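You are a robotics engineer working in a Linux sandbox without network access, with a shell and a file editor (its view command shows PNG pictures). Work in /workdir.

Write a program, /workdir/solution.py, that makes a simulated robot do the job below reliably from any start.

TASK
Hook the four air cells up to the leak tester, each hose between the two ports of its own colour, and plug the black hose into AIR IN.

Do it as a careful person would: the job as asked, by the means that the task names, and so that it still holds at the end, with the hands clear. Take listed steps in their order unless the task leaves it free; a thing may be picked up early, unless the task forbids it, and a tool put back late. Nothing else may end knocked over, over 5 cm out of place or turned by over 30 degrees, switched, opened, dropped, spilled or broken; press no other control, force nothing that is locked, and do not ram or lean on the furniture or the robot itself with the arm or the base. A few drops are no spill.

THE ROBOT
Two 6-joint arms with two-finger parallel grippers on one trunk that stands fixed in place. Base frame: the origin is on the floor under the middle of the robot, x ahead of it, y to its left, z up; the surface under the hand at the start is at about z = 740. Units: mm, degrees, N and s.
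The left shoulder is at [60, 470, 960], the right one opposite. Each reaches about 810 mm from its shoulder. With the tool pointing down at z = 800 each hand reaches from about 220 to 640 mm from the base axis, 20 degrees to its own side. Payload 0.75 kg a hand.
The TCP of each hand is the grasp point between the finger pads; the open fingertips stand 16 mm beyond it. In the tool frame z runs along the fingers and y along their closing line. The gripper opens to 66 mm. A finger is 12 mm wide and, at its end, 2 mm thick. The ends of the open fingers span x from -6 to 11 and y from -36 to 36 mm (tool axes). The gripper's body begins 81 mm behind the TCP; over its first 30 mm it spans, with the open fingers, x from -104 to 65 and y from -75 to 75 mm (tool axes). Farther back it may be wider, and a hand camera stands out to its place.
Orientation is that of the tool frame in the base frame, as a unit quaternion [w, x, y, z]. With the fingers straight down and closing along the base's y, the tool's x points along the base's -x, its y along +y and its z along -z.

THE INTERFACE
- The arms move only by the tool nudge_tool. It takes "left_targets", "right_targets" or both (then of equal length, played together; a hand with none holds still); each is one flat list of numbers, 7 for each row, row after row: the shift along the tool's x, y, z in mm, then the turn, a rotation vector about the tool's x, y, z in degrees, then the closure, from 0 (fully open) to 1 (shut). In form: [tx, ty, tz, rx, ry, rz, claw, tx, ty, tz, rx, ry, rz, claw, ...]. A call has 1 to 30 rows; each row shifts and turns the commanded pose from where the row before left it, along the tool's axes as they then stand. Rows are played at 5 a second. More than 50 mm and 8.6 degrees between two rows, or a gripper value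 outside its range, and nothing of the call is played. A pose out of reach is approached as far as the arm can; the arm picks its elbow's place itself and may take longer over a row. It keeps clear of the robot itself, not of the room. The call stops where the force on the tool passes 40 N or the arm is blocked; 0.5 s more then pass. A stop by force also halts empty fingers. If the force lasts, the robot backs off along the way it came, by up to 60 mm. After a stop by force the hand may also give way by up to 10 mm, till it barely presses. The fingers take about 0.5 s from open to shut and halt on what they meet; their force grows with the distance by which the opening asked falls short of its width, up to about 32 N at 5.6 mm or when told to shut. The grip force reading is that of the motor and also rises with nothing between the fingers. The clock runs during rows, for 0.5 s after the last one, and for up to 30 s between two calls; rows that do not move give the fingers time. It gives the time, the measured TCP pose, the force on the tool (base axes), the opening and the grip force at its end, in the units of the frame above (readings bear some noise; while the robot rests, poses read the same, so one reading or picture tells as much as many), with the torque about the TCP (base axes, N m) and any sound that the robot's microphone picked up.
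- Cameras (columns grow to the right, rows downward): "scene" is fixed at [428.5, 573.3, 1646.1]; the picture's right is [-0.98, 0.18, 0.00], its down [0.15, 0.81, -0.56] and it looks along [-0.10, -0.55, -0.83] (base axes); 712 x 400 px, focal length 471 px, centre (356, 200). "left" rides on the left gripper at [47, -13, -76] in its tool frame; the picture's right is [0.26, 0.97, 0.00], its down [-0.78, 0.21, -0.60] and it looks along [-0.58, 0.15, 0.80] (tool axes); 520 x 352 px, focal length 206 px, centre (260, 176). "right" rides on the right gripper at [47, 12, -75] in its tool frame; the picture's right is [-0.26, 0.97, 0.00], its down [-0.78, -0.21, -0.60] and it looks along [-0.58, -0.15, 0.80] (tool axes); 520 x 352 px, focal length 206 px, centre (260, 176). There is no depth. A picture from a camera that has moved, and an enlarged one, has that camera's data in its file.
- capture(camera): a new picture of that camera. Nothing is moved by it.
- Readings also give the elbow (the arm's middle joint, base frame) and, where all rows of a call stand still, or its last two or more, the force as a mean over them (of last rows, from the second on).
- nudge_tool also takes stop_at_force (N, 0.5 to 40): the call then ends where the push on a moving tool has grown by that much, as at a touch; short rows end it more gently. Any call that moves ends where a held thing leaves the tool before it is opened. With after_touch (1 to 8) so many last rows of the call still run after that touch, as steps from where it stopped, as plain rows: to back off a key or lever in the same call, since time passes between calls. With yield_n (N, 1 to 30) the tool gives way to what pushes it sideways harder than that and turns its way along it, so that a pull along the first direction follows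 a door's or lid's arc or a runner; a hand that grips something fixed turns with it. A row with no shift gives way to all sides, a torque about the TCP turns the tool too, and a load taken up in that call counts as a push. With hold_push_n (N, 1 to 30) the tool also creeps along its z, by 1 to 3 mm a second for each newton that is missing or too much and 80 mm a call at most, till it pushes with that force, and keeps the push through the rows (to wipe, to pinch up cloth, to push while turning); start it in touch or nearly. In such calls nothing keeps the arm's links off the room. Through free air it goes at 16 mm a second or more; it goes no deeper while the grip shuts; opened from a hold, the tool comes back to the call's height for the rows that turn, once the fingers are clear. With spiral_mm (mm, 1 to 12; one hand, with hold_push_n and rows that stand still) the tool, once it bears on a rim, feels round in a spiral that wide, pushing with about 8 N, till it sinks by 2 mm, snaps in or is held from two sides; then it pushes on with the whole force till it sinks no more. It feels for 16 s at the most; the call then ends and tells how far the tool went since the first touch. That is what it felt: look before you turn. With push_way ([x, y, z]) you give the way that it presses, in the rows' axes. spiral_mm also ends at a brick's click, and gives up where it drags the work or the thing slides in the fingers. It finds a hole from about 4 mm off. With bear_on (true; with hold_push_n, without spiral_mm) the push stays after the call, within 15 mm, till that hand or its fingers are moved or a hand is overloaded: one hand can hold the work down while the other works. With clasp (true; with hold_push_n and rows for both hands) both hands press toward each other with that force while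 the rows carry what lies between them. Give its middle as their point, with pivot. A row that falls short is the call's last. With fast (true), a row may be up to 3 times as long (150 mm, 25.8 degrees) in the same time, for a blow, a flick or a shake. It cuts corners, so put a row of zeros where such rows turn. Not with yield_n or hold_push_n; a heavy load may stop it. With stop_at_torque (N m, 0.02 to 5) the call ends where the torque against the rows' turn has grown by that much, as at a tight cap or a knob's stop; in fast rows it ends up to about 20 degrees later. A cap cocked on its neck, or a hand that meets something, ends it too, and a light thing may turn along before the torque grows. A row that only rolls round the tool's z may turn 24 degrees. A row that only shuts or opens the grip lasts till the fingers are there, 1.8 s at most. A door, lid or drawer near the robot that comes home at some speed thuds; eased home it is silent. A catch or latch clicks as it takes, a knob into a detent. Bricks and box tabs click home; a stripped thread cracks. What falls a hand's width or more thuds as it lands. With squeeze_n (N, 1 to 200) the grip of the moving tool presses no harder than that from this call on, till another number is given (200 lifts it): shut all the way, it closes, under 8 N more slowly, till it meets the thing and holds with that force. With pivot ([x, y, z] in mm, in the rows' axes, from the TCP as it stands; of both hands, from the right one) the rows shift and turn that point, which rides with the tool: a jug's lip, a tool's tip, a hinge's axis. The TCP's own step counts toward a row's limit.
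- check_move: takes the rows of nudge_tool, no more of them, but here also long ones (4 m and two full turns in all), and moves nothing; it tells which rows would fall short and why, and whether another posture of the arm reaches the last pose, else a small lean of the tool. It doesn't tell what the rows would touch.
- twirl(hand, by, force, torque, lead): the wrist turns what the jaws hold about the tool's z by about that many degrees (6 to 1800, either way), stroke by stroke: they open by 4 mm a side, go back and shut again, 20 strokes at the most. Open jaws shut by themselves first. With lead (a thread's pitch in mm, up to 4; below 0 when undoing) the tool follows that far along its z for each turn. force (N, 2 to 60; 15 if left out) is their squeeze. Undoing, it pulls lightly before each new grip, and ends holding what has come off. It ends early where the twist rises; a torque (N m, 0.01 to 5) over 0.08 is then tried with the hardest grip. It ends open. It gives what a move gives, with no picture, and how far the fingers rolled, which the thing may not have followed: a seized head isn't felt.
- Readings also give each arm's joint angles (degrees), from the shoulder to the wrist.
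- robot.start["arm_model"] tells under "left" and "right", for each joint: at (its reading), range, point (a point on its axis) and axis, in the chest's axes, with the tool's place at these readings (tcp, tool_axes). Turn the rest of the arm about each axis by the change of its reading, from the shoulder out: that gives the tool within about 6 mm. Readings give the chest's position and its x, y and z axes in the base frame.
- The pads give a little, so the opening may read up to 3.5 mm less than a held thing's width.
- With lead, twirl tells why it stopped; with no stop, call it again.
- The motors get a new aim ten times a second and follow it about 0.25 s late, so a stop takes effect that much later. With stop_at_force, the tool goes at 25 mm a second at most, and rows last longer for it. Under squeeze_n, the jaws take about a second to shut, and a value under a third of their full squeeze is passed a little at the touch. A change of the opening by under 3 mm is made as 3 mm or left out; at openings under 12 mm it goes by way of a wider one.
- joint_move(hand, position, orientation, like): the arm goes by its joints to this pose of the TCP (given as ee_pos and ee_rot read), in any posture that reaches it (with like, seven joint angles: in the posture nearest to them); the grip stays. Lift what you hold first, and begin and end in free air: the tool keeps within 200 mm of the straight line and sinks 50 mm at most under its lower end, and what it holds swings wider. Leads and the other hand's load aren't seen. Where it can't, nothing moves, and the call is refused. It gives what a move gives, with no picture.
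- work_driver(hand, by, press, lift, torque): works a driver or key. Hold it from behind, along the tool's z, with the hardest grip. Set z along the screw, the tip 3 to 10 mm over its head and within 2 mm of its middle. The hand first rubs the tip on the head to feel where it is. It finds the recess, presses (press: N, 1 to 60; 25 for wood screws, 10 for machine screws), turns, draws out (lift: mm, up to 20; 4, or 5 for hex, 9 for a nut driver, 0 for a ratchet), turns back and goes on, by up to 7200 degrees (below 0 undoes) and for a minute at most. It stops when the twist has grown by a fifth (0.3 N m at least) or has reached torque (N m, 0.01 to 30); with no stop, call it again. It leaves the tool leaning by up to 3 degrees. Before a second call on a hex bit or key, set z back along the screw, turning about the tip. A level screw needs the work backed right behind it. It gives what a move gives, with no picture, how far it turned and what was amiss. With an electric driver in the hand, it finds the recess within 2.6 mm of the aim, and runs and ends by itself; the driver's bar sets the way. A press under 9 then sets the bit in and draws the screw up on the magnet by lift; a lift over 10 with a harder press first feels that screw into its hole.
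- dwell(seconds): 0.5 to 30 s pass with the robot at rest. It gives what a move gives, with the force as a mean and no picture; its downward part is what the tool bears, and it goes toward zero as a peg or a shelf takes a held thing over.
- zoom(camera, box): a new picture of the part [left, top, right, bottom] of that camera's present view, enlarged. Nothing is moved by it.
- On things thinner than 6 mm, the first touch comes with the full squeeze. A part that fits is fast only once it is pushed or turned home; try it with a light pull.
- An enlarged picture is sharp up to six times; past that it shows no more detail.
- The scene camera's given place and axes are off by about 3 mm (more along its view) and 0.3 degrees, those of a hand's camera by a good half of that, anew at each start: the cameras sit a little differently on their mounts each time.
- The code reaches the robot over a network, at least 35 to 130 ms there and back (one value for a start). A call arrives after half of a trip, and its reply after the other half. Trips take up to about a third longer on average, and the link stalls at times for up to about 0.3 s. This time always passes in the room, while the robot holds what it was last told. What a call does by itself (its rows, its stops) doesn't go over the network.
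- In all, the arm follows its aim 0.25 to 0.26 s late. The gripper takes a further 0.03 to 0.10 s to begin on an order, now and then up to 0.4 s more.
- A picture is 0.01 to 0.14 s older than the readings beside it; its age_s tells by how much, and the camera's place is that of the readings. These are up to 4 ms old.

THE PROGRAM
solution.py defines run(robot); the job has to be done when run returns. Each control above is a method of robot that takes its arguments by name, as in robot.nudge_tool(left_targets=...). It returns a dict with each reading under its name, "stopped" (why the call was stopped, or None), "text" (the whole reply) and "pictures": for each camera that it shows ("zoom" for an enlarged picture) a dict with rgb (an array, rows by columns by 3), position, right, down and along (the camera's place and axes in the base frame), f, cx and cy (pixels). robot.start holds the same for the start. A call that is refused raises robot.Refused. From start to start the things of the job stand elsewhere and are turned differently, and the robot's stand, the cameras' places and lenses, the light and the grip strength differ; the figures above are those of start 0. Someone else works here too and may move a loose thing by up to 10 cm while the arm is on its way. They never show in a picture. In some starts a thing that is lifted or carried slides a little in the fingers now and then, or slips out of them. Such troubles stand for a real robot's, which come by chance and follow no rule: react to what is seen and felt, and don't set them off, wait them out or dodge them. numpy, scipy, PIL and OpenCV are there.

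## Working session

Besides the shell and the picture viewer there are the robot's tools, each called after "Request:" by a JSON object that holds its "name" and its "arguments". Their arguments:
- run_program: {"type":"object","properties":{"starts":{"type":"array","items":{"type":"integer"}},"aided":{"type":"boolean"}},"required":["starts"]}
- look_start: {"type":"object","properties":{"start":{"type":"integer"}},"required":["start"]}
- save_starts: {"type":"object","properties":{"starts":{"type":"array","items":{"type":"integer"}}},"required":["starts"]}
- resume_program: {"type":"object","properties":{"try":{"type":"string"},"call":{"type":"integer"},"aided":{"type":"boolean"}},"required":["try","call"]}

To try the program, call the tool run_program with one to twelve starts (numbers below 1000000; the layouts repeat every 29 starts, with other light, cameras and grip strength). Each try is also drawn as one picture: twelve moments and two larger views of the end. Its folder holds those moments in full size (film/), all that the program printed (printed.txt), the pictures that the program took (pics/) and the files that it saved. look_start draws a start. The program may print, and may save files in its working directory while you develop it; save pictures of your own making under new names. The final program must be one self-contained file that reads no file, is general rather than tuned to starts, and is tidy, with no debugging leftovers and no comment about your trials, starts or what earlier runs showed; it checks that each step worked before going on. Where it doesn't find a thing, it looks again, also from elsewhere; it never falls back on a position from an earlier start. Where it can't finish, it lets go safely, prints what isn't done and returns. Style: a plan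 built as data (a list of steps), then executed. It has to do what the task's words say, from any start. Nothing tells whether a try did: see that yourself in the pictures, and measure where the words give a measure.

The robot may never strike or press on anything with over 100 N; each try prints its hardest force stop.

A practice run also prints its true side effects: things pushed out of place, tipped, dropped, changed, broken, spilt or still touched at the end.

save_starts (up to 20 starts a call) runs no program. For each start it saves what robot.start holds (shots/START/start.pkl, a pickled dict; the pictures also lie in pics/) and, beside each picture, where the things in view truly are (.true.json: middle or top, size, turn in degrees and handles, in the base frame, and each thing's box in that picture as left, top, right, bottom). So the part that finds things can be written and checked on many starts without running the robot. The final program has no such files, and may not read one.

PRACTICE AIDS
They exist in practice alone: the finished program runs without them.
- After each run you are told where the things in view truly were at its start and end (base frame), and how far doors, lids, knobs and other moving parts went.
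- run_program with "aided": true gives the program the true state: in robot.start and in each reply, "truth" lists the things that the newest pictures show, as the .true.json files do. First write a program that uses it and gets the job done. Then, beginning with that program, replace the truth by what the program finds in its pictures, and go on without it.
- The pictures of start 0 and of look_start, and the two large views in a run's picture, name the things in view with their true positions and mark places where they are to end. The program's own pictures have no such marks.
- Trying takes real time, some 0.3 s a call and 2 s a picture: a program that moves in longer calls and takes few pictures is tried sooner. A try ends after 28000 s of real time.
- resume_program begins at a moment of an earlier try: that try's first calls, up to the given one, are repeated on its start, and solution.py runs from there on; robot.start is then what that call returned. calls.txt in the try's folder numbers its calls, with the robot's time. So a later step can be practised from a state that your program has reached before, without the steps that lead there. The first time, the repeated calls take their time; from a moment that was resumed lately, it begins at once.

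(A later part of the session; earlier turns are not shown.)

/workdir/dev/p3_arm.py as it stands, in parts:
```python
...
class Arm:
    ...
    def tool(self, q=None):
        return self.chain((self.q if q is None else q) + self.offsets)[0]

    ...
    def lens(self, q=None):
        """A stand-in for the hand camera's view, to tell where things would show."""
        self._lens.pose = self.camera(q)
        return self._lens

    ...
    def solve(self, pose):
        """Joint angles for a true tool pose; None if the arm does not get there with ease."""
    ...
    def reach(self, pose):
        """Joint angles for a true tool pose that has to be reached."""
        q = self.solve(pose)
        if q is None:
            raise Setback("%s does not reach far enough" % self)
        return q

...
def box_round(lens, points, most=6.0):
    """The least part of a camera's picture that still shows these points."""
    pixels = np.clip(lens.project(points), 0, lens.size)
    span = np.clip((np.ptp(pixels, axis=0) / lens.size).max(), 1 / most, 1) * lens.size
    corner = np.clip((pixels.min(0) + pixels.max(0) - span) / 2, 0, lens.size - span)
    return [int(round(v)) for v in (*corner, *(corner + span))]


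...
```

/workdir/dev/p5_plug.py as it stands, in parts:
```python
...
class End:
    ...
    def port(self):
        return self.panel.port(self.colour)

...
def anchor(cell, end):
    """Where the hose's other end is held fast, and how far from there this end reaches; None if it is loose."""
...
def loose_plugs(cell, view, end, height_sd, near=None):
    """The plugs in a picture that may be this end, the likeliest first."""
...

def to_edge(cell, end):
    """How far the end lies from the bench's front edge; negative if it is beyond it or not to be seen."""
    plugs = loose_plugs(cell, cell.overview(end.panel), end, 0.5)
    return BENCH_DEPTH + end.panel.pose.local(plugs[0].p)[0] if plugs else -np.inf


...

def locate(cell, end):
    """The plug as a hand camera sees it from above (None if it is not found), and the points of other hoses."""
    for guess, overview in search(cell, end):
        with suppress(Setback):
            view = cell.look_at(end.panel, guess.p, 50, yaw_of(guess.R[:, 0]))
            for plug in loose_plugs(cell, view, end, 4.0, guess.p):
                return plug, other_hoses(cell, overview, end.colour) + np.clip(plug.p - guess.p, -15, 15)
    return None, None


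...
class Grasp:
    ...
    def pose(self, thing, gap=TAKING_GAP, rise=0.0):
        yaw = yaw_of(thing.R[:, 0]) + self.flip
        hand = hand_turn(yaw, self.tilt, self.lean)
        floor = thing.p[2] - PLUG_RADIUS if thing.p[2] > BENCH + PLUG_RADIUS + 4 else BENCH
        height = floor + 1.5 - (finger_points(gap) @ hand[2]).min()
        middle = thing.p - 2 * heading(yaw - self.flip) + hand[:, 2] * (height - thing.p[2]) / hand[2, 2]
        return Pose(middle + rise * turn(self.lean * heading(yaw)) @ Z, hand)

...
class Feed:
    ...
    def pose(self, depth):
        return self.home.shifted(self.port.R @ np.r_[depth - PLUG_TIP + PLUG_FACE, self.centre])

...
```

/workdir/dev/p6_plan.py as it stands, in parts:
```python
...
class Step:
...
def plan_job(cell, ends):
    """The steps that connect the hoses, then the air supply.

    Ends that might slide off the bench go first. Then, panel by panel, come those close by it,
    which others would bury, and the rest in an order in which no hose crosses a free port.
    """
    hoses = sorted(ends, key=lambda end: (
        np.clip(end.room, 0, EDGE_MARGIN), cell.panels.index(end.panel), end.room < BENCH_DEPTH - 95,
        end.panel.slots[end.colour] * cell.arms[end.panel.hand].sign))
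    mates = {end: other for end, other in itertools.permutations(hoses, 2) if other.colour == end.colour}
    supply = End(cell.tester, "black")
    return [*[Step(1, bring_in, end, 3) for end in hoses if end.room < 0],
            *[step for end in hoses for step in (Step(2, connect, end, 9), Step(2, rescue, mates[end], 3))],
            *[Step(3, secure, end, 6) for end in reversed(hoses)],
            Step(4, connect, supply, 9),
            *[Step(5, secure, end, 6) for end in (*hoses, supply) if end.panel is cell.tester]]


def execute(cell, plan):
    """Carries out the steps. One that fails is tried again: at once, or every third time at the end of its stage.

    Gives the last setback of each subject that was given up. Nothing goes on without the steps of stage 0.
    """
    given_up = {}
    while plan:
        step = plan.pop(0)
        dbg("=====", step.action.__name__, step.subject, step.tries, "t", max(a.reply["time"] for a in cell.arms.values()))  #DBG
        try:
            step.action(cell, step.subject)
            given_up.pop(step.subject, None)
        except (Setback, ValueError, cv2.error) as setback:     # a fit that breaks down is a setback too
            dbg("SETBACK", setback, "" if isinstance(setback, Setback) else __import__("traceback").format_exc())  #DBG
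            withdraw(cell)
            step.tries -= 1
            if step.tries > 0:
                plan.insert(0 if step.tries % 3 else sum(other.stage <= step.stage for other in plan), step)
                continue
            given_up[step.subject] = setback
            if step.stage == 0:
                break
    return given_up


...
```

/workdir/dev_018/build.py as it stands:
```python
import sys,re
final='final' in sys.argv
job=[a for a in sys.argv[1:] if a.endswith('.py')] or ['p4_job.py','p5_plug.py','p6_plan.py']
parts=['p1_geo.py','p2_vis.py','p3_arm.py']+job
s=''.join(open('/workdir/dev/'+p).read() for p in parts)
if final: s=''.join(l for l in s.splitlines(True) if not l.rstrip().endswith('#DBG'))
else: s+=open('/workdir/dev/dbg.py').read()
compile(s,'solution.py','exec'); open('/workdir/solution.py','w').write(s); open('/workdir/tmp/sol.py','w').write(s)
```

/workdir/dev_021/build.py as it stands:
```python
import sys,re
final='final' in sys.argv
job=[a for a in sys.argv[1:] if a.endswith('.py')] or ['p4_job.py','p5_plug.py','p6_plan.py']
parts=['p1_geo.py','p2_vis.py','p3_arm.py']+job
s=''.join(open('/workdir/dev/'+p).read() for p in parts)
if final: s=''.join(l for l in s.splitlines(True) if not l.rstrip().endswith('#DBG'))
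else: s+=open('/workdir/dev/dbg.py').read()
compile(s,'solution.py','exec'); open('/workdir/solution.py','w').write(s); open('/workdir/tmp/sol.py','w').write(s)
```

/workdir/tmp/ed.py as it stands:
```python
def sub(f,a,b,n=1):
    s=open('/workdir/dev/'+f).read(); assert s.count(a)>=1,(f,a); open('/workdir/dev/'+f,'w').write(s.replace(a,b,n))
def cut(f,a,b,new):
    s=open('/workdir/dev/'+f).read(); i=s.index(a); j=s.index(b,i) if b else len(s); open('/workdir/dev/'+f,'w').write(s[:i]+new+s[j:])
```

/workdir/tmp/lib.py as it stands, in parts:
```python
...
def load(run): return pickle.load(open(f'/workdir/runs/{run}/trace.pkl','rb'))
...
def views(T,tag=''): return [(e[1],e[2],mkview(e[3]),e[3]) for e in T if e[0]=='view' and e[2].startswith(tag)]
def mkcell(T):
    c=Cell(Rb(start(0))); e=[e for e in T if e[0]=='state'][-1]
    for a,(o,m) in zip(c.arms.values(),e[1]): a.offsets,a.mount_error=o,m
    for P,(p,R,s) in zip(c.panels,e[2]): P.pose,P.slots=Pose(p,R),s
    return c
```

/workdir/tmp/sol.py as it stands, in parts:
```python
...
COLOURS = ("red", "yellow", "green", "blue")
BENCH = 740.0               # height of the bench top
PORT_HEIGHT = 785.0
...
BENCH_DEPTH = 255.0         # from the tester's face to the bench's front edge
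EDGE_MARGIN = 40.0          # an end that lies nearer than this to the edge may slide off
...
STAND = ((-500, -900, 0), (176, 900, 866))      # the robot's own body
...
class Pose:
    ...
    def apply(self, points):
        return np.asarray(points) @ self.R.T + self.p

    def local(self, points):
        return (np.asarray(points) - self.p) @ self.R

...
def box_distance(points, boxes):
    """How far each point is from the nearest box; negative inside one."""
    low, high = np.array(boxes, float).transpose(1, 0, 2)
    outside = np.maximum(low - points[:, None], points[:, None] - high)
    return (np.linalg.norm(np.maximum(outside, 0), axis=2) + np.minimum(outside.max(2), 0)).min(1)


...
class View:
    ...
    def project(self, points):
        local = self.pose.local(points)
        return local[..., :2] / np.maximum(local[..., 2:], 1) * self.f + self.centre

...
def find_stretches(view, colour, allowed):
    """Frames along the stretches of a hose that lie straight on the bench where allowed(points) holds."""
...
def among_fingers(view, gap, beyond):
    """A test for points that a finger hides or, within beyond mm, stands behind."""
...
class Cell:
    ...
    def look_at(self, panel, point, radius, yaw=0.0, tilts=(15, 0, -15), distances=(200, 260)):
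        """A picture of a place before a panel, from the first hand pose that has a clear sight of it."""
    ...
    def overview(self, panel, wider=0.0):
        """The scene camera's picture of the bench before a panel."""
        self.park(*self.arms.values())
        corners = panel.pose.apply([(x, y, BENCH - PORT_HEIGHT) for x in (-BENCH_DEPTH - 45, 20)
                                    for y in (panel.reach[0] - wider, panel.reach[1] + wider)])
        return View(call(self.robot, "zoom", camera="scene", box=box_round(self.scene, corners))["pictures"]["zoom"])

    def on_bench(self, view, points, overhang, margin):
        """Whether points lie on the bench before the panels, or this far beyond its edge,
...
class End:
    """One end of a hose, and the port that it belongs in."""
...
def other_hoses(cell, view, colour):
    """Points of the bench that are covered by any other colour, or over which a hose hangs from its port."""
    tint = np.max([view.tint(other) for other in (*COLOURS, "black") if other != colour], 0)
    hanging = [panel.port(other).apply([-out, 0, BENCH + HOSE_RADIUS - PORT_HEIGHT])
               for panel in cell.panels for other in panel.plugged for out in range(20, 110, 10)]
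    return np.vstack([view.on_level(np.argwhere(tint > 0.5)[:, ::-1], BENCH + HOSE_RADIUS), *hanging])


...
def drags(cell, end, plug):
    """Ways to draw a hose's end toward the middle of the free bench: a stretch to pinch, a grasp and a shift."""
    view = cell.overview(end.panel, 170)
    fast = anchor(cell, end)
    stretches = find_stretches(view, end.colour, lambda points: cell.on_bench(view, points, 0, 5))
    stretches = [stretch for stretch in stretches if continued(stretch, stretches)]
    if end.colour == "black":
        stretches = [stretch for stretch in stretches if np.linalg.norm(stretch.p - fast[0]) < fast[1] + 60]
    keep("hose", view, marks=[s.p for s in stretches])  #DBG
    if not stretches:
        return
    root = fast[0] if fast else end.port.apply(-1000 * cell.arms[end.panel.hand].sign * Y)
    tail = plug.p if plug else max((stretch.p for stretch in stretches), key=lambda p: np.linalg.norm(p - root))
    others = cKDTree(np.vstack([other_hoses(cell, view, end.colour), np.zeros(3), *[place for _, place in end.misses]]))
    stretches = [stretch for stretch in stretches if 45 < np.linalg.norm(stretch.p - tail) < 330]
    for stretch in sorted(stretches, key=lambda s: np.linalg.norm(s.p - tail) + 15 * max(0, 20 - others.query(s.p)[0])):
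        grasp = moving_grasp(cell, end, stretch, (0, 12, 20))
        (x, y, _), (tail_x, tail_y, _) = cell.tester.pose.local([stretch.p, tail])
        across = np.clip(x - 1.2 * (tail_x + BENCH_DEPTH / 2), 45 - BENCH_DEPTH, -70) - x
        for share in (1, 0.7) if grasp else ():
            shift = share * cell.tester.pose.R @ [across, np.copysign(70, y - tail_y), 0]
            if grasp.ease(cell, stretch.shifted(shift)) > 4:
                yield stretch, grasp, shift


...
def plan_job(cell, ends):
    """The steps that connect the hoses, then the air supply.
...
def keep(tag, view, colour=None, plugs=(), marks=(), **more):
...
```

```bash
cd /workdir/tmp; cat > e64.py <<'E'
from ed import *
cut('p5_plug.py','def to_edge(','def locate(','''def sweep(cell, panel):
    """Yields hand camera pictures that together cover the bench before a panel, from its front edge on."""
    ys = np.linspace(panel.reach[0] + 60, panel.reach[1] - 60, 3)
    for x, y in [*[(15 - BENCH_DEPTH, y) for y in ys], *[(-BENCH_DEPTH / 2, y) for y in ys[::-1]]]:
        spot = panel.pose.apply([x, y, BENCH - PORT_HEIGHT])
        with suppress(Setback):
            yield cell.look_at(panel, spot, 150, distances=(290, 240))


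def search(cell, end):
    """Yields where the plug seems to lie, with a picture of what lies round it, from ever more viewpoints."""
    panels = [end.panel]
    if end.colour != "black" and anchor(cell, end):
        panels += [panel for panel in cell.panels if panel is not end.panel]
    for panel in panels:
        view = cell.overview(panel)
        for plug in loose_plugs(cell, view, end, 0.5)[:3]:
            yield plug, view
    for panel in panels:
        for view in sweep(cell, panel):
            for plug in loose_plugs(cell, view, end, 3.0)[:2]:
                yield plug, view


def to_edge(cell, end):
    """How far the end lies from the bench's front edge; negative if it is beyond it or not to be seen."""
    for plug, _ in search(cell, end):
        return BENCH_DEPTH + end.panel.pose.local(plug.p)[0]
    return -np.inf


''')
cut('p6_plan.py','    Ends that might slide off','    supply = ','''    One end of each hose goes first: those that might slide off the bench, then those close by a panel, which
    others would bury, then the rest in an order in which no hose crosses a free port. With its second end a hose
    bows out and sweeps what lies before it toward the edge, so the second ends follow from the front to the back.
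    """
    mates = {end: other for end, other in itertools.permutations(ends, 2) if other.colour == end.colour}
    ranked = sorted(ends, key=lambda end: (
        np.clip(end.room, 0, EDGE_MARGIN), cell.panels.index(end.panel), end.room < BENCH_DEPTH - 95,
        end.panel.slots[end.colour] * cell.arms[end.panel.hand].sign))
    firsts = [end for end in ranked if ranked.index(end) < ranked.index(mates[end])]
    seconds = sorted((mates[end] for end in firsts), key=lambda end: end.room + mates[end].room)
''')
cut('p6_plan.py','    return [*[Step(1, bring_in','def execute','''    return [*[Step(1, bring_in, end, 3) for end in ranked if end.room < 0],
            *[step for end in firsts for step in (Step(2, connect, end, 9), Step(2, rescue, mates[end], 3))],
            *[Step(2, connect, end, 9) for end in seconds],
            *[Step(3, secure, end, 6) for end in reversed(firsts + seconds)],
            Step(4, connect, supply, 9),
            *[Step(5, secure, end, 6) for end in (*ends, supply) if end.panel is cell.tester]]


''')
E
python3 e64.py; cd ..; python3 dev/build.py; cd tmp; cat > t61.py <<'E'
from lib import *
ims=[]
for run in ('023_start145','023_start153','023_start160'):
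    T=load(run); c=mkcell(T)
    def go(arm,pose): arm.q=arm.solve(pose)
    c.go=go
    import copy
    for a in c.arms.values():
        def look(points,a=a):
            L=copy.copy(a.lens()); L.box=box_round(L,points); L.tool=a.tool(); return L
        a.look=look
    xs=np.arange(-300,0,5); ys=np.arange(-850,400,5); G=np.array([(x,y,-37) for x in xs for y in ys]); P=c.tester.pose.apply(G)
    im=np.zeros((len(G),3))
    for i,p in enumerate(c.panels):
        n=0
        for v in sweep(c,p):
            px=v.project(P); b=v.box; ok=(px>np.array(b[:2])+12).all(1)&(px<np.array(b[2:])-12).all(1)&(v.pose.local(P)[:,2]>10)
            ok&=~among_fingers(v,30,0)(P) if False else True
            ok&=px[:,1]<215
            # stand in the way?
            for t in np.linspace(0,1,30): ok&=box_distance(P+(v.pose.p-P)*t,[STAND])>0
            im[ok,i]+=90; n+=1
        print(run,p,n,end='; ')
    im=im.reshape(len(xs),len(ys),3); im[9,:,2]=255; ims.append(np.clip(im[::-1,::-1],0,255)); ims.append(np.full((2,len(ys),3),255))
cv2.imwrite('a.png',cv2.resize(np.vstack(ims).astype(np.uint8)[...,::-1],None,fx=3,fy=3,interpolation=cv2.INTER_NEAREST))
E
python3 t61.py
```

```text
023_start145 the tester 6; 023_start145 the rack 6; 023_start153 the tester 6; 023_start153 the rack 6; 023_start160 the tester 6; 023_start160 the rack 6; 
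```

View /workdir/tmp/a.png

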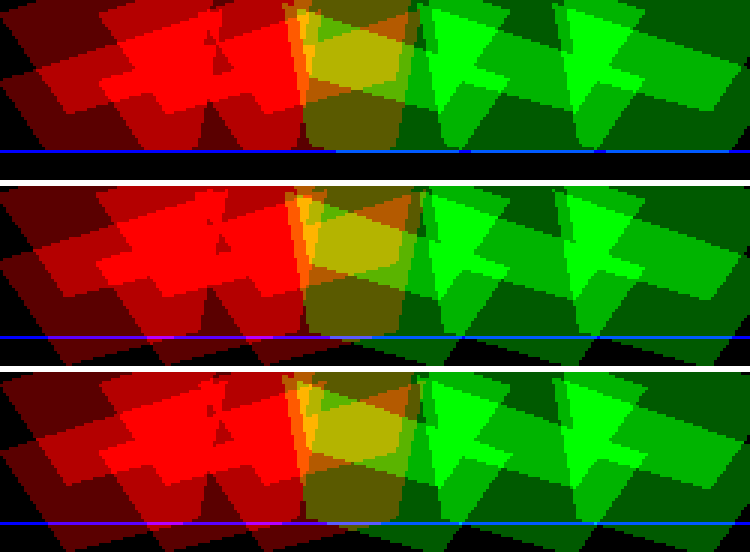

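```bash
cd /workdir/tmp; cat > e65.py <<'E'
from ed import *
sub('p5_plug.py','(15 - BENCH_DEPTH, y)','(-BENCH_DEPTH - 5, y)')
cut('p5_plug.py','''    view = cell.overview(end.panel, 170)''','''    stretches = [stretch for stretch in stretches if continued''','''    views = [cell.overview(end.panel, 170)] if end.drags % 2 else list(sweep(cell, end.panel))
    fast = anchor(cell, end)
    stretches = [stretch for view in views
                 for stretch in find_stretches(view, end.colour, lambda points: cell.on_bench(view, points, 0, 5))]
''')
sub('p5_plug.py','''    keep("hose", view, marks=[s.p for s in stretches])  #DBG''','''    keep("hose", views[0], marks=[s.p for s in stretches])  #DBG''')
sub('p5_plug.py','''    others = cKDTree(np.vstack([other_hoses(cell, view, end.colour), np.zeros(3), *[place for _, place in end.misses]]))''',
'''    others = cKDTree(np.vstack([np.zeros(3), *[other_hoses(cell, view, end.colour) for view in views],
                                *[place for _, place in end.misses]]))''')
sub('p5_plug.py','''a stretch to pinch, a grasp and a shift."""''','''a stretch to pinch, a grasp and a shift.

    The hose is looked for with the scene camera and the hand cameras by turns.
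    """''')
E
python3 e65.py; cd ..; python3 dev/build.py; python3 tmp/lint.py; cd tmp; python3 t61.py; cat > t62.py <<'E'
from lib import *
import sol,time
T=load('023_start145'); c=mkcell(T); V={k:v for k,t,v,d in views(T)}
sol.sweep=lambda cell,p:[V[k] for k in (108,109,110)]
c.tester.plugged=set(COLOURS); e=End(c.rack,'green'); e.drags=2
t=time.time()
for i,(s,g,sh) in zip(range(2),drags(c,e,None)): print(s.p,g.arm.side,g.tilt,g.lean,sh)
print(time.time()-t)
ends=[End(p,col) for p in c.panels for col in COLOURS]
for e,r in zip(ends,(45,150,-np.inf,220,80,180,35,250)): e.room=r
print([(s.action.__name__,s.subject.colour,s.subject.panel.name) for s in plan_job(c,ends)][:14])
E
python3 t62.py
```

```text
undefined set()
unused ['_', '__init__', '__matmul__', '__str__', 'run', 'time']
long lines [1695, 1707, 1708, 1711] 1714
023_start145 the tester 6; 023_start145 the rack 6; 023_start153 the tester 6; 023_start153 the rack 6; 023_start160 the tester 6; 023_start160 the rack 6; [ 404.22 -406.96  743.  ] right 0 0 [-88.77  48.9    0.  ]
[ 399.25 -402.99  743.  ] right 0 0 [-88.77  48.9    0.  ]
0.2457866668701172
[('bring_in', 'green', 'tester'), ('connect', 'green', 'tester'), ('rescue', 'green', 'rack'), ('connect', 'blue', 'tester'), ('rescue', 'blue', 'rack'), ('connect', 'yellow', 'tester'), ('rescue', 'yellow', 'rack'), ('connect', 'red', 'tester'), ('rescue', 'red', 'rack'), ('connect', 'green', 'rack'), ('connect', 'red', 'rack'), ('connect', 'yellow', 'rack'), ('connect', 'blue', 'rack'), ('secure', 'blue', 'rack')]
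```

Request:
{"name": "run_program", "arguments": {"starts": [145,153,170,155,187,194,149,176,150,164,174,182]}}

```text
start 145: the program ran to its end; ended at 681 s after 574 calls; force stops 1, the hardest at 40 N; side effects: none; picture: runs/024_start145/film.png
truly, at the start (base frame, mm): green hose middle [238.0, -223.0, 743.0]; green hose plug middle [246.0, -542.0, 748.0], turned -2.0 degrees; red hose middle [301.0, -154.0, 743.0]; red hose plug middle [306.0, 165.0, 748.0], turned 12.0 degrees; red hose plug middle [292.0, -472.0, 748.0], turned -10.0 degrees; blue hose middle [449.0, -280.0, 743.0]; blue hose plug middle [433.0, 38.0, 748.0], turned 4.0 degrees; blue hose plug middle [459.0, -598.0, 748.0], turned 1.0 degrees; yellow hose middle [379.0, -149.0, 743.0]; yellow hose plug middle [362.0, 169.0, 748.0], turned 6.0 degrees; yellow hose plug middle [392.0, -467.0, 748.0], turned -1.0 degrees; black hose middle [332.0, 302.0, 746.0]; black hose plug middle [390.0, 267.0, 748.0], turned 64.0 degrees
truly, at the end (base frame, mm): green hose middle [324.0, -211.0, 759.0]; green hose plug middle [453.0, -3.0, 785.0], turned -86.0 degrees; green hose plug middle [453.0, -431.0, 785.0], turned 88.0 degrees; red hose middle [314.0, -72.0, 760.0]; red hose plug middle [453.0, 113.0, 785.0], turned 63.0 degrees; red hose plug middle [453.0, -263.0, 785.0], turned -87.0 degrees; blue hose middle [311.0, -239.0, 758.0]; blue hose plug middle [453.0, -61.0, 785.0], turned -88.0 degrees; blue hose plug middle [453.0, -347.0, 785.0], turned -84.0 degrees; yellow hose middle [299.0, -87.0, 757.0]; yellow hose plug middle [453.0, 55.0, 785.0], turned -55.0 degrees; yellow hose plug middle [453.0, -179.0, 785.0], turned -81.0 degrees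; black hose middle [361.0, 227.0, 757.0]; black hose plug middle [452.0, 171.0, 785.0], turned 92.0 degrees
time 680.6

start 153: the program ran to its end; ended at 585 s after 520 calls; force stops 2, the hardest at 40 N; side effects: none; picture: runs/024_start153/film.png
truly, at the start (base frame, mm): green hose middle [290.0, -99.0, 743.0]; green hose plug middle [280.0, 220.0, 748.0], turned 4.0 degrees; green hose plug middle [296.0, -417.0, 748.0], turned -2.0 degrees; red hose middle [329.0, -19.0, 743.0]; red hose plug middle [302.0, 299.0, 748.0], turned 18.0 degrees; red hose plug middle [352.0, -336.0, 748.0], turned -4.0 degrees; blue hose middle [416.0, -159.0, 744.0]; blue hose plug middle [393.0, 156.0, 748.0], turned -1.0 degrees; blue hose plug middle [458.0, -473.0, 748.0], turned 2.0 degrees; yellow hose middle [436.0, -70.0, 743.0]; yellow hose plug middle [461.0, 248.0, 748.0], turned -3.0 degrees; yellow hose plug middle [406.0, -387.0, 748.0], turned -1.0 degrees; black hose middle [395.0, 359.0, 746.0]; black hose plug middle [476.0, 307.0, 748.0], turned 48.0 degrees
truly, at the end (base frame, mm): green hose middle [377.0, -116.0, 757.0]; green hose plug middle [503.0, 97.0, 785.0], turned -84.0 degrees; green hose plug middle [502.0, -331.0, 785.0], turned -87.0 degrees; red hose middle [365.0, 30.0, 757.0]; red hose plug middle [503.0, 213.0, 785.0], turned 85.0 degrees; red hose plug middle [503.0, -163.0, 785.0], turned -87.0 degrees; blue hose middle [354.0, -80.0, 757.0]; blue hose plug middle [503.0, 39.0, 785.0], turned -86.0 degrees; blue hose plug middle [502.0, -247.0, 785.0], turned -74.0 degrees; yellow hose middle [367.0, -18.0, 758.0]; yellow hose plug middle [503.0, 155.0, 785.0], turned 83.0 degrees; yellow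 hose plug middle [503.0, -79.0, 785.0], turned -72.0 degrees; black hose middle [412.0, 327.0, 755.0]; black hose plug middle [504.0, 271.0, 785.0], turned 90.0 degrees
time 584.5

start 170: the program ran to its end; ended at 615 s after 531 calls; force stops 0; side effects: none; picture: runs/024_start170/film.png
truly, at the start (base frame, mm): green hose middle [238.0, -28.0, 743.0]; green hose plug middle [238.0, 290.0, 748.0], turned 3.0 degrees; green hose plug middle [234.0, -347.0, 748.0], turned -4.0 degrees; red hose middle [283.0, -47.0, 743.0]; red hose plug middle [296.0, 271.0, 748.0], turned 11.0 degrees; red hose plug middle [267.0, -365.0, 748.0], turned -11.0 degrees; blue hose middle [332.0, -122.0, 743.0]; blue hose plug middle [341.0, 196.0, 748.0], turned -1.0 degrees; blue hose plug middle [318.0, -440.0, 748.0], turned -3.0 degrees; yellow hose middle [409.0, -48.0, 743.0]; yellow hose plug middle [397.0, 270.0, 748.0], turned 5.0 degrees; yellow hose plug middle [417.0, -367.0, 748.0], turned -2.0 degrees; black hose middle [340.0, 372.0, 746.0]; black hose plug middle [414.0, 326.0, 748.0], turned 48.0 degrees
truly, at the end (base frame, mm): green hose middle [327.0, -114.0, 759.0]; green hose plug middle [453.0, 97.0, 785.0], turned -85.0 degrees; green hose plug middle [453.0, -331.0, 785.0], turned -90.0 degrees; red hose middle [314.0, 30.0, 759.0]; red hose plug middle [453.0, 213.0, 785.0], turned 86.0 degrees; red hose plug middle [453.0, -163.0, 785.0], turned -88.0 degrees; blue hose middle [305.0, -81.0, 758.0]; blue hose plug middle [453.0, 39.0, 785.0], turned -19.0 degrees; blue hose plug middle [453.0, -247.0, 785.0], turned -83.0 degrees; yellow hose middle [310.0, -6.0, 758.0]; yellow hose plug middle [453.0, 155.0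, 785.0], turned 86.0 degrees; yellow hose plug middle [453.0, -79.0, 785.0], turned 98.0 degrees; black hose middle [361.0, 329.0, 755.0]; black hose plug middle [453.0, 271.0, 785.0], turned 88.0 degrees
time 615.5

start 155: the program ran to its end; ended at 740 s after 599 calls; force stops 0; side effects: none; picture: runs/024_start155/film.png
truly, at the start (base frame, mm): green hose middle [246.0, -113.0, 743.0]; green hose plug middle [253.0, 205.0, 748.0], turned 1.0 degrees; green hose plug middle [234.0, -432.0, 748.0], turned -5.0 degrees; red hose middle [403.0, -205.0, 744.0]; red hose plug middle [418.0, 112.0, 748.0], turned -180.0 degrees; red hose plug middle [387.0, -522.0, 748.0], turned 177.0 degrees; blue hose middle [377.0, -205.0, 744.0]; blue hose plug middle [323.0, 109.0, 748.0], turned 10.0 degrees; blue hose plug middle [427.0, -520.0, 748.0], turned 8.0 degrees; yellow hose middle [387.0, -122.0, 745.0]; yellow hose plug middle [401.0, 195.0, 748.0], turned -5.0 degrees; yellow hose plug middle [371.0, -438.0, 748.0], turned 9.0 degrees; black hose middle [328.0, 331.0, 746.0]; black hose plug middle [384.0, 286.0, 748.0], turned 66.0 degrees
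truly, at the end (base frame, mm): green hose middle [325.0, -163.0, 762.0]; green hose plug middle [453.0, 47.0, 785.0], turned -86.0 degrees; green hose plug middle [453.0, -381.0, 785.0], turned -92.0 degrees; red hose middle [314.0, -30.0, 759.0]; red hose plug middle [453.0, 163.0, 785.0], turned 89.0 degrees; red hose plug middle [453.0, -213.0, 785.0], turned -89.0 degrees; blue hose middle [312.0, -174.0, 758.0]; blue hose plug middle [452.0, -11.0, 785.0], turned -88.0 degrees; blue hose plug middle [452.0, -297.0, 785.0], turned -92.0 degrees; yellow hose middle [301.0, -35.0, 756.0]; yellow hose plug middle [453.0, 105.0, 785.0], turned 81.0 degrees; yellow hose plug middle [453.0, -129.0, 785.0], turned -87.0 degrees; black hose middle [361.0, 279.0, 758.0]; black hose plug middle [454.0, 221.0, 785.0], turned 91.0 degrees
time 739.9

start 187: the program ran to its end; ended at 790 s after 625 calls; force stops 0; side effects: none; picture: runs/024_start187/film.png
truly, at the start (base frame, mm): green hose middle [257.0, -145.0, 743.0]; green hose plug middle [263.0, 174.0, 748.0], turned 2.0 degrees; green hose plug middle [237.0, -463.0, 748.0], turned -8.0 degrees; red hose middle [238.0, -56.0, 743.0]; red hose plug middle [251.0, 261.0, 748.0], turned 14.0 degrees; red hose plug middle [230.0, -375.0, 748.0], turned -14.0 degrees; blue hose middle [336.0, -168.0, 743.0]; blue hose plug middle [319.0, 150.0, 748.0], turned 4.0 degrees; blue hose plug middle [349.0, -487.0, 748.0], turned 1.0 degrees; yellow hose middle [388.0, -160.0, 743.0]; yellow hose plug middle [380.0, 158.0, 748.0], turned 4.0 degrees; yellow hose plug middle [392.0, -479.0, 748.0], turned -3.0 degrees; black hose middle [329.0, 307.0, 746.0]; black hose plug middle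 [385.0, 243.0, 748.0], turned 59.0 degrees
truly, at the end (base frame, mm): green hose middle [330.0, -153.0, 756.0]; green hose plug middle [453.0, 47.0, 785.0], turned 72.0 degrees; green hose plug middle [453.0, -381.0, 784.0], turned -87.0 degrees; red hose middle [328.0, -45.0, 760.0]; red hose plug middle [453.0, 163.0, 785.0], turned 89.0 degrees; red hose plug middle [453.0, -213.0, 785.0], turned -87.0 degrees; blue hose middle [304.0, -133.0, 756.0]; blue hose plug middle [453.0, -11.0, 785.0], turned 82.0 degrees; blue hose plug middle [453.0, -297.0, 785.0], turned -90.0 degrees; yellow hose middle [332.0, -80.0, 758.0]; yellow hose plug middle [453.0, 105.0, 785.0], turned 89.0 degrees; yellow hose plug middle [452.0, -129.0, 785.0], turned -89.0 degrees; black hose middle [361.0, 279.0, 758.0]; black hose plug middle [453.0, 221.0, 785.0], turned 90.0 degrees
time 789.6

start 194: the program ran to its end; ended at 646 s after 539 calls; force stops 0; side effects: none; picture: runs/024_start194/film.png
truly, at the start (base frame, mm): green hose middle [245.0, -5.0, 743.0]; green hose plug middle [230.0, 313.0, 748.0], turned 5.0 degrees; green hose plug middle [256.0, -323.0, 748.0], turned -1.0 degrees; red hose middle [303.0, -12.0, 743.0]; red hose plug middle [301.0, 307.0, 748.0], turned 13.0 degrees; red hose plug middle [302.0, -330.0, 748.0], turned -8.0 degrees; blue hose middle [353.0, -100.0, 743.0]; blue hose plug middle [333.0, 218.0, 748.0], turned 5.0 degrees; blue hose plug middle [368.0, -418.0, 748.0], turned 2.0 degrees; yellow hose middle [410.0, -38.0, 743.0]; yellow hose plug middle [381.0, 279.0, 748.0], turned 8.0 degrees; yellow hose plug middle [434.0, -356.0, 748.0], turned 1.0 degrees; black hose middle [340.0,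 424.0, 746.0]; black hose plug middle [413.0, 380.0, 748.0], turned 51.0 degrees
truly, at the end (base frame, mm): green hose middle [327.0, -66.0, 757.0]; green hose plug middle [452.0, 147.0, 785.0], turned 80.0 degrees; green hose plug middle [452.0, -281.0, 785.0], turned -91.0 degrees; red hose middle [315.0, 82.0, 757.0]; red hose plug middle [453.0, 263.0, 785.0], turned 89.0 degrees; red hose plug middle [452.0, -113.0, 785.0], turned -86.0 degrees; blue hose middle [305.0, -29.0, 758.0]; blue hose plug middle [453.0, 89.0, 785.0], turned -4.0 degrees; blue hose plug middle [453.0, -197.0, 785.0], turned -89.0 degrees; yellow hose middle [315.0, 35.0, 757.0]; yellow hose plug middle [453.0, 205.0, 785.0], turned 88.0 degrees; yellow hose plug middle [452.0, -29.0, 784.0], turned 67.0 degrees; black hose middle [361.0, 379.0, 756.0]; black hose plug middle [453.0, 321.0, 785.0], turned 88.0 degrees
time 645.7

start 149: the program ran to its end; ended at 780 s after 675 calls; force stops 1, the hardest at 40 N; side effects: none; picture: runs/024_start149/film.png
truly, at the start (base frame, mm): green hose middle [305.0, -255.0, 743.0]; green hose plug middle [319.0, 63.0, 748.0], turned 1.0 degrees; green hose plug middle [288.0, -573.0, 748.0], turned -7.0 degrees; red hose middle [268.0, -176.0, 743.0]; red hose plug middle [256.0, 143.0, 748.0], turned 15.0 degrees; red hose plug middle [276.0, -494.0, 748.0], turned -7.0 degrees; blue hose middle [342.0, -181.0, 743.0]; blue hose plug middle [343.0, 137.0, 748.0], turned 1.0 degrees; blue hose plug middle [336.0, -500.0, 748.0], turned -2.0 degrees; yellow hose middle [452.0, -213.0, 743.0]; yellow hose plug middle [449.0, 106.0, 748.0], turned 3.0 degrees; yellow hose plug middle [451.0, -531.0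, 748.0], turned -4.0 degrees; black hose middle [325.0, 294.0, 746.0]; black hose plug middle [370.0, 237.0, 748.0], turned 55.0 degrees
truly, at the end (base frame, mm): green hose middle [325.0, -212.0, 762.0]; green hose plug middle [453.0, -3.0, 785.0], turned -65.0 degrees; green hose plug middle [453.0, -431.0, 785.0], turned 88.0 degrees; red hose middle [314.0, -79.0, 758.0]; red hose plug middle [453.0, 113.0, 785.0], turned -77.0 degrees; red hose plug middle [453.0, -263.0, 785.0], turned -87.0 degrees; blue hose middle [305.0, -175.0, 761.0]; blue hose plug middle [452.0, -61.0, 785.0], turned -89.0 degrees; blue hose plug middle [453.0, -347.0, 785.0], turned 89.0 degrees; yellow hose middle [307.0, -101.0, 758.0]; yellow hose plug middle [453.0, 55.0, 785.0], turned -86.0 degrees; yellow hose plug middle [453.0, -179.0, 785.0], turned -90.0 degrees; black hose middle [361.0, 229.0, 759.0]; black hose plug middle [453.0, 171.0, 785.0], turned 95.0 degrees
time 780.1

start 176: the program ran to its end; ended at 646 s after 544 calls; force stops 0; side effects: none; picture: runs/024_start176/film.png
truly, at the start (base frame, mm): green hose middle [372.0, -295.0, 743.0]; green hose plug middle [425.0, 15.0, 748.0], turned 16.0 degrees; green hose plug middle [309.0, -604.0, 748.0], turned -24.0 degrees; red hose middle [283.0, -109.0, 743.0]; red hose plug middle [277.0, 209.0, 748.0], turned 11.0 degrees; red hose plug middle [286.0, -427.0, 748.0], turned -7.0 degrees; blue hose middle [309.0, -147.0, 744.0]; blue hose plug middle [311.0, 168.0, 748.0], turned 3.0 degrees; blue hose plug middle [212.0, -433.0, 748.0], turned -38.0 degrees; yellow hose middle [390.0, -174.0, 744.0]; yellow hose plug middle [357.0, 143.0, 748.0], turned -179.0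 degrees; yellow hose plug middle [423.0, -489.0, 748.0], turned 179.0 degrees; black hose middle [341.0, 283.0, 746.0]; black hose plug middle [415.0, 264.0, 748.0], turned 67.0 degrees
truly, at the end (base frame, mm): green hose middle [329.0, -217.0, 754.0]; green hose plug middle [453.0, -3.0, 785.0], turned 87.0 degrees; green hose plug middle [453.0, -431.0, 784.0], turned 88.0 degrees; red hose middle [314.0, -73.0, 759.0]; red hose plug middle [453.0, 113.0, 785.0], turned 66.0 degrees; red hose plug middle [453.0, -263.0, 785.0], turned -71.0 degrees; blue hose middle [299.0, -200.0, 758.0]; blue hose plug middle [452.0, -61.0, 785.0], turned -89.0 degrees; blue hose plug middle [452.0, -347.0, 785.0], turned -61.0 degrees; yellow hose middle [296.0, -80.0, 758.0]; yellow hose plug middle [453.0, 55.0, 785.0], turned 20.0 degrees; yellow hose plug middle [452.0, -179.0, 784.0], turned -77.0 degrees; black hose middle [362.0, 227.0, 756.0]; black hose plug middle [453.0, 171.0, 785.0], turned 93.0 degrees
time 645.6

start 150: the program ran to its end; ended at 707 s after 595 calls; force stops 0; side effects: none; picture: runs/024_start150/film.png
truly, at the start (base frame, mm): green hose middle [352.0, -225.0, 743.0]; green hose plug middle [367.0, 93.0, 748.0], turned 0.0 degrees; green hose plug middle [332.0, -543.0, 748.0], turned -7.0 degrees; red hose middle [279.0, -150.0, 743.0]; red hose plug middle [265.0, 168.0, 748.0], turned 15.0 degrees; red hose plug middle [289.0, -469.0, 748.0], turned -6.0 degrees; blue hose middle [324.0, -128.0, 743.0]; blue hose plug middle [315.0, 191.0, 748.0], turned 3.0 degrees; blue hose plug middle [328.0, -446.0, 748.0], turned 0.0 degrees; yellow hose middle [425.0, -134.0, 743.0]; yellow hose plug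 middle [419.0, 184.0, 748.0], turned 4.0 degrees; yellow hose plug middle [427.0, -453.0, 748.0], turned -3.0 degrees; black hose middle [335.0, 347.0, 746.0]; black hose plug middle [399.0, 306.0, 748.0], turned 54.0 degrees
truly, at the end (base frame, mm): green hose middle [328.0, -170.0, 758.0]; green hose plug middle [453.0, 47.0, 785.0], turned 84.0 degrees; green hose plug middle [453.0, -382.0, 785.0], turned -86.0 degrees; red hose middle [317.0, -17.0, 758.0]; red hose plug middle [453.0, 163.0, 785.0], turned 87.0 degrees; red hose plug middle [453.0, -213.0, 785.0], turned -88.0 degrees; blue hose middle [300.0, -153.0, 758.0]; blue hose plug middle [453.0, -11.0, 785.0], turned -88.0 degrees; blue hose plug middle [453.0, -297.0, 785.0], turned -88.0 degrees; yellow hose middle [353.0, -7.0, 774.0]; yellow hose plug middle [453.0, 105.0, 785.0], turned -90.0 degrees; black hose middle [361.0, 278.0, 757.0]; black hose plug middle [452.0, 221.0, 785.0], turned 93.0 degrees
time 706.5

start 164: the program ran to its end; ended at 801 s after 615 calls; force stops 0; side effects: none; picture: runs/024_start164/film.png
truly, at the start (base frame, mm): green hose middle [317.0, -252.0, 743.0]; green hose plug middle [314.0, 66.0, 748.0], turned 3.0 degrees; green hose plug middle [317.0, -571.0, 748.0], turned -3.0 degrees; red hose middle [288.0, -161.0, 743.0]; red hose plug middle [283.0, 157.0, 748.0], turned 14.0 degrees; red hose plug middle [290.0, -480.0, 748.0], turned -8.0 degrees; blue hose middle [443.0, -273.0, 743.0]; blue hose plug middle [439.0, 45.0, 748.0], turned 3.0 degrees; blue hose plug middle [462.0, -589.0, 748.0], turned 14.0 degrees; yellow hose middle [414.0, -198.0, 743.0]; yellow hose plug middle [434.0, 120.0, 748.0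], turned -1.0 degrees; yellow hose plug middle [391.0, -516.0, 748.0], turned -8.0 degrees; black hose middle [334.0, 278.0, 746.0]; black hose plug middle [398.0, 241.0, 748.0], turned 67.0 degrees
truly, at the end (base frame, mm): green hose middle [326.0, -211.0, 760.0]; green hose plug middle [453.0, -3.0, 785.0], turned 87.0 degrees; green hose plug middle [453.0, -431.0, 785.0], turned 89.0 degrees; red hose middle [314.0, -76.0, 759.0]; red hose plug middle [453.0, 113.0, 785.0], turned -62.0 degrees; red hose plug middle [453.0, -263.0, 785.0], turned -88.0 degrees; blue hose middle [311.0, -239.0, 758.0]; blue hose plug middle [453.0, -61.0, 785.0], turned 86.0 degrees; blue hose plug middle [453.0, -347.0, 786.0], turned -92.0 degrees; yellow hose middle [307.0, -102.0, 758.0]; yellow hose plug middle [453.0, 55.0, 785.0], turned 89.0 degrees; yellow hose plug middle [453.0, -179.0, 785.0], turned -89.0 degrees; black hose middle [362.0, 227.0, 757.0]; black hose plug middle [454.0, 171.0, 785.0], turned 90.0 degrees
time 800.5

start 174: the program ran to its end; ended at 670 s after 538 calls; force stops 1, the hardest at 40 N; side effects: none; picture: runs/024_start174/film.png
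truly, at the start (base frame, mm): green hose middle [238.0, -223.0, 743.0]; green hose plug middle [226.0, 95.0, 748.0], turned 5.0 degrees; green hose plug middle [246.0, -542.0, 748.0], turned -2.0 degrees; red hose middle [301.0, -154.0, 743.0]; red hose plug middle [306.0, 165.0, 748.0], turned 12.0 degrees; red hose plug middle [292.0, -472.0, 748.0], turned -10.0 degrees; blue hose middle [449.0, -280.0, 743.0]; blue hose plug middle [433.0, 38.0, 748.0], turned 4.0 degrees; blue hose plug middle [459.0, -598.0, 748.0], turned 1.0 degrees; yellow hose middle [379.0, -149.0, 743.0]; yellow hose plug middle [362.0, 169.0, 748.0], turned 6.0 degrees; yellow hose plug middle [392.0, -467.0, 748.0], turned -1.0 degrees; black hose middle [332.0, 302.0, 746.0]; black hose plug middle [390.0, 267.0, 748.0], turned 64.0 degrees
truly, at the end (base frame, mm): green hose middle [327.0, -208.0, 757.0]; green hose plug middle [453.0, -3.0, 785.0], turned -84.0 degrees; green hose plug middle [453.0, -431.0, 785.0], turned -78.0 degrees; red hose middle [314.0, -73.0, 758.0]; red hose plug middle [453.0, 113.0, 785.0], turned -33.0 degrees; red hose plug middle [453.0, -263.0, 785.0], turned -88.0 degrees; blue hose middle [314.0, -229.0, 760.0]; blue hose plug middle [453.0, -61.0, 785.0], turned 92.0 degrees; blue hose plug middle [453.0, -347.0, 785.0], turned -94.0 degrees; yellow hose middle [310.0, -108.0, 759.0]; yellow hose plug middle [453.0, 55.0, 785.0], turned 82.0 degrees; yellow hose plug middle [453.0, -179.0, 785.0], turned -96.0 degrees; black hose middle [362.0, 228.0, 757.0]; black hose plug middle [453.0, 171.0, 785.0], turned 87.0 degrees
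time 669.5

start 182: the program ran to its end; ended at 577 s after 499 calls; force stops 0; side effects: none; picture: runs/024_start182/film.png
truly, at the start (base frame, mm): green hose middle [290.0, -99.0, 743.0]; green hose plug middle [280.0, 220.0, 748.0], turned 4.0 degrees; green hose plug middle [296.0, -417.0, 748.0], turned -2.0 degrees; red hose middle [329.0, -19.0, 743.0]; red hose plug middle [302.0, 299.0, 748.0], turned 18.0 degrees; red hose plug middle [352.0, -336.0, 748.0], turned -4.0 degrees; blue hose middle [416.0, -159.0, 744.0]; blue hose plug middle [393.0, 156.0, 748.0], turned -1.0 degrees; blue hose plug middle [458.0, -473.0, 748.0], turned 2.0 degrees; yellow hose middle [436.0, -70.0, 743.0]; yellow hose plug middle [461.0, 248.0, 748.0], turned -3.0 degrees; yellow hose plug middle [406.0, -387.0, 748.0], turned -1.0 degrees; black hose middle [395.0, 359.0, 746.0]; black hose plug middle [476.0, 307.0, 748.0], turned 48.0 degrees
truly, at the end (base frame, mm): green hose middle [378.0, -117.0, 757.0]; green hose plug middle [503.0, 97.0, 785.0], turned -79.0 degrees; green hose plug middle [503.0, -331.0, 785.0], turned -87.0 degrees; red hose middle [365.0, 29.0, 758.0]; red hose plug middle [503.0, 213.0, 785.0], turned 83.0 degrees; red hose plug middle [503.0, -163.0, 785.0], turned -89.0 degrees; blue hose middle [354.0, -81.0, 758.0]; blue hose plug middle [503.0, 39.0, 785.0], turned -87.0 degrees; blue hose plug middle [503.0, -247.0, 785.0], turned 89.0 degrees; yellow hose middle [361.0, -13.0, 758.0]; yellow hose plug middle [502.0, 155.0, 785.0], turned 86.0 degrees; yellow hose plug middle [502.0, -80.0, 785.0], turned -99.0 degrees; black hose middle [412.0, 327.0, 755.0]; black hose plug middle [504.0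, 271.0, 785.0], turned 90.0 degrees
time 577.3
```

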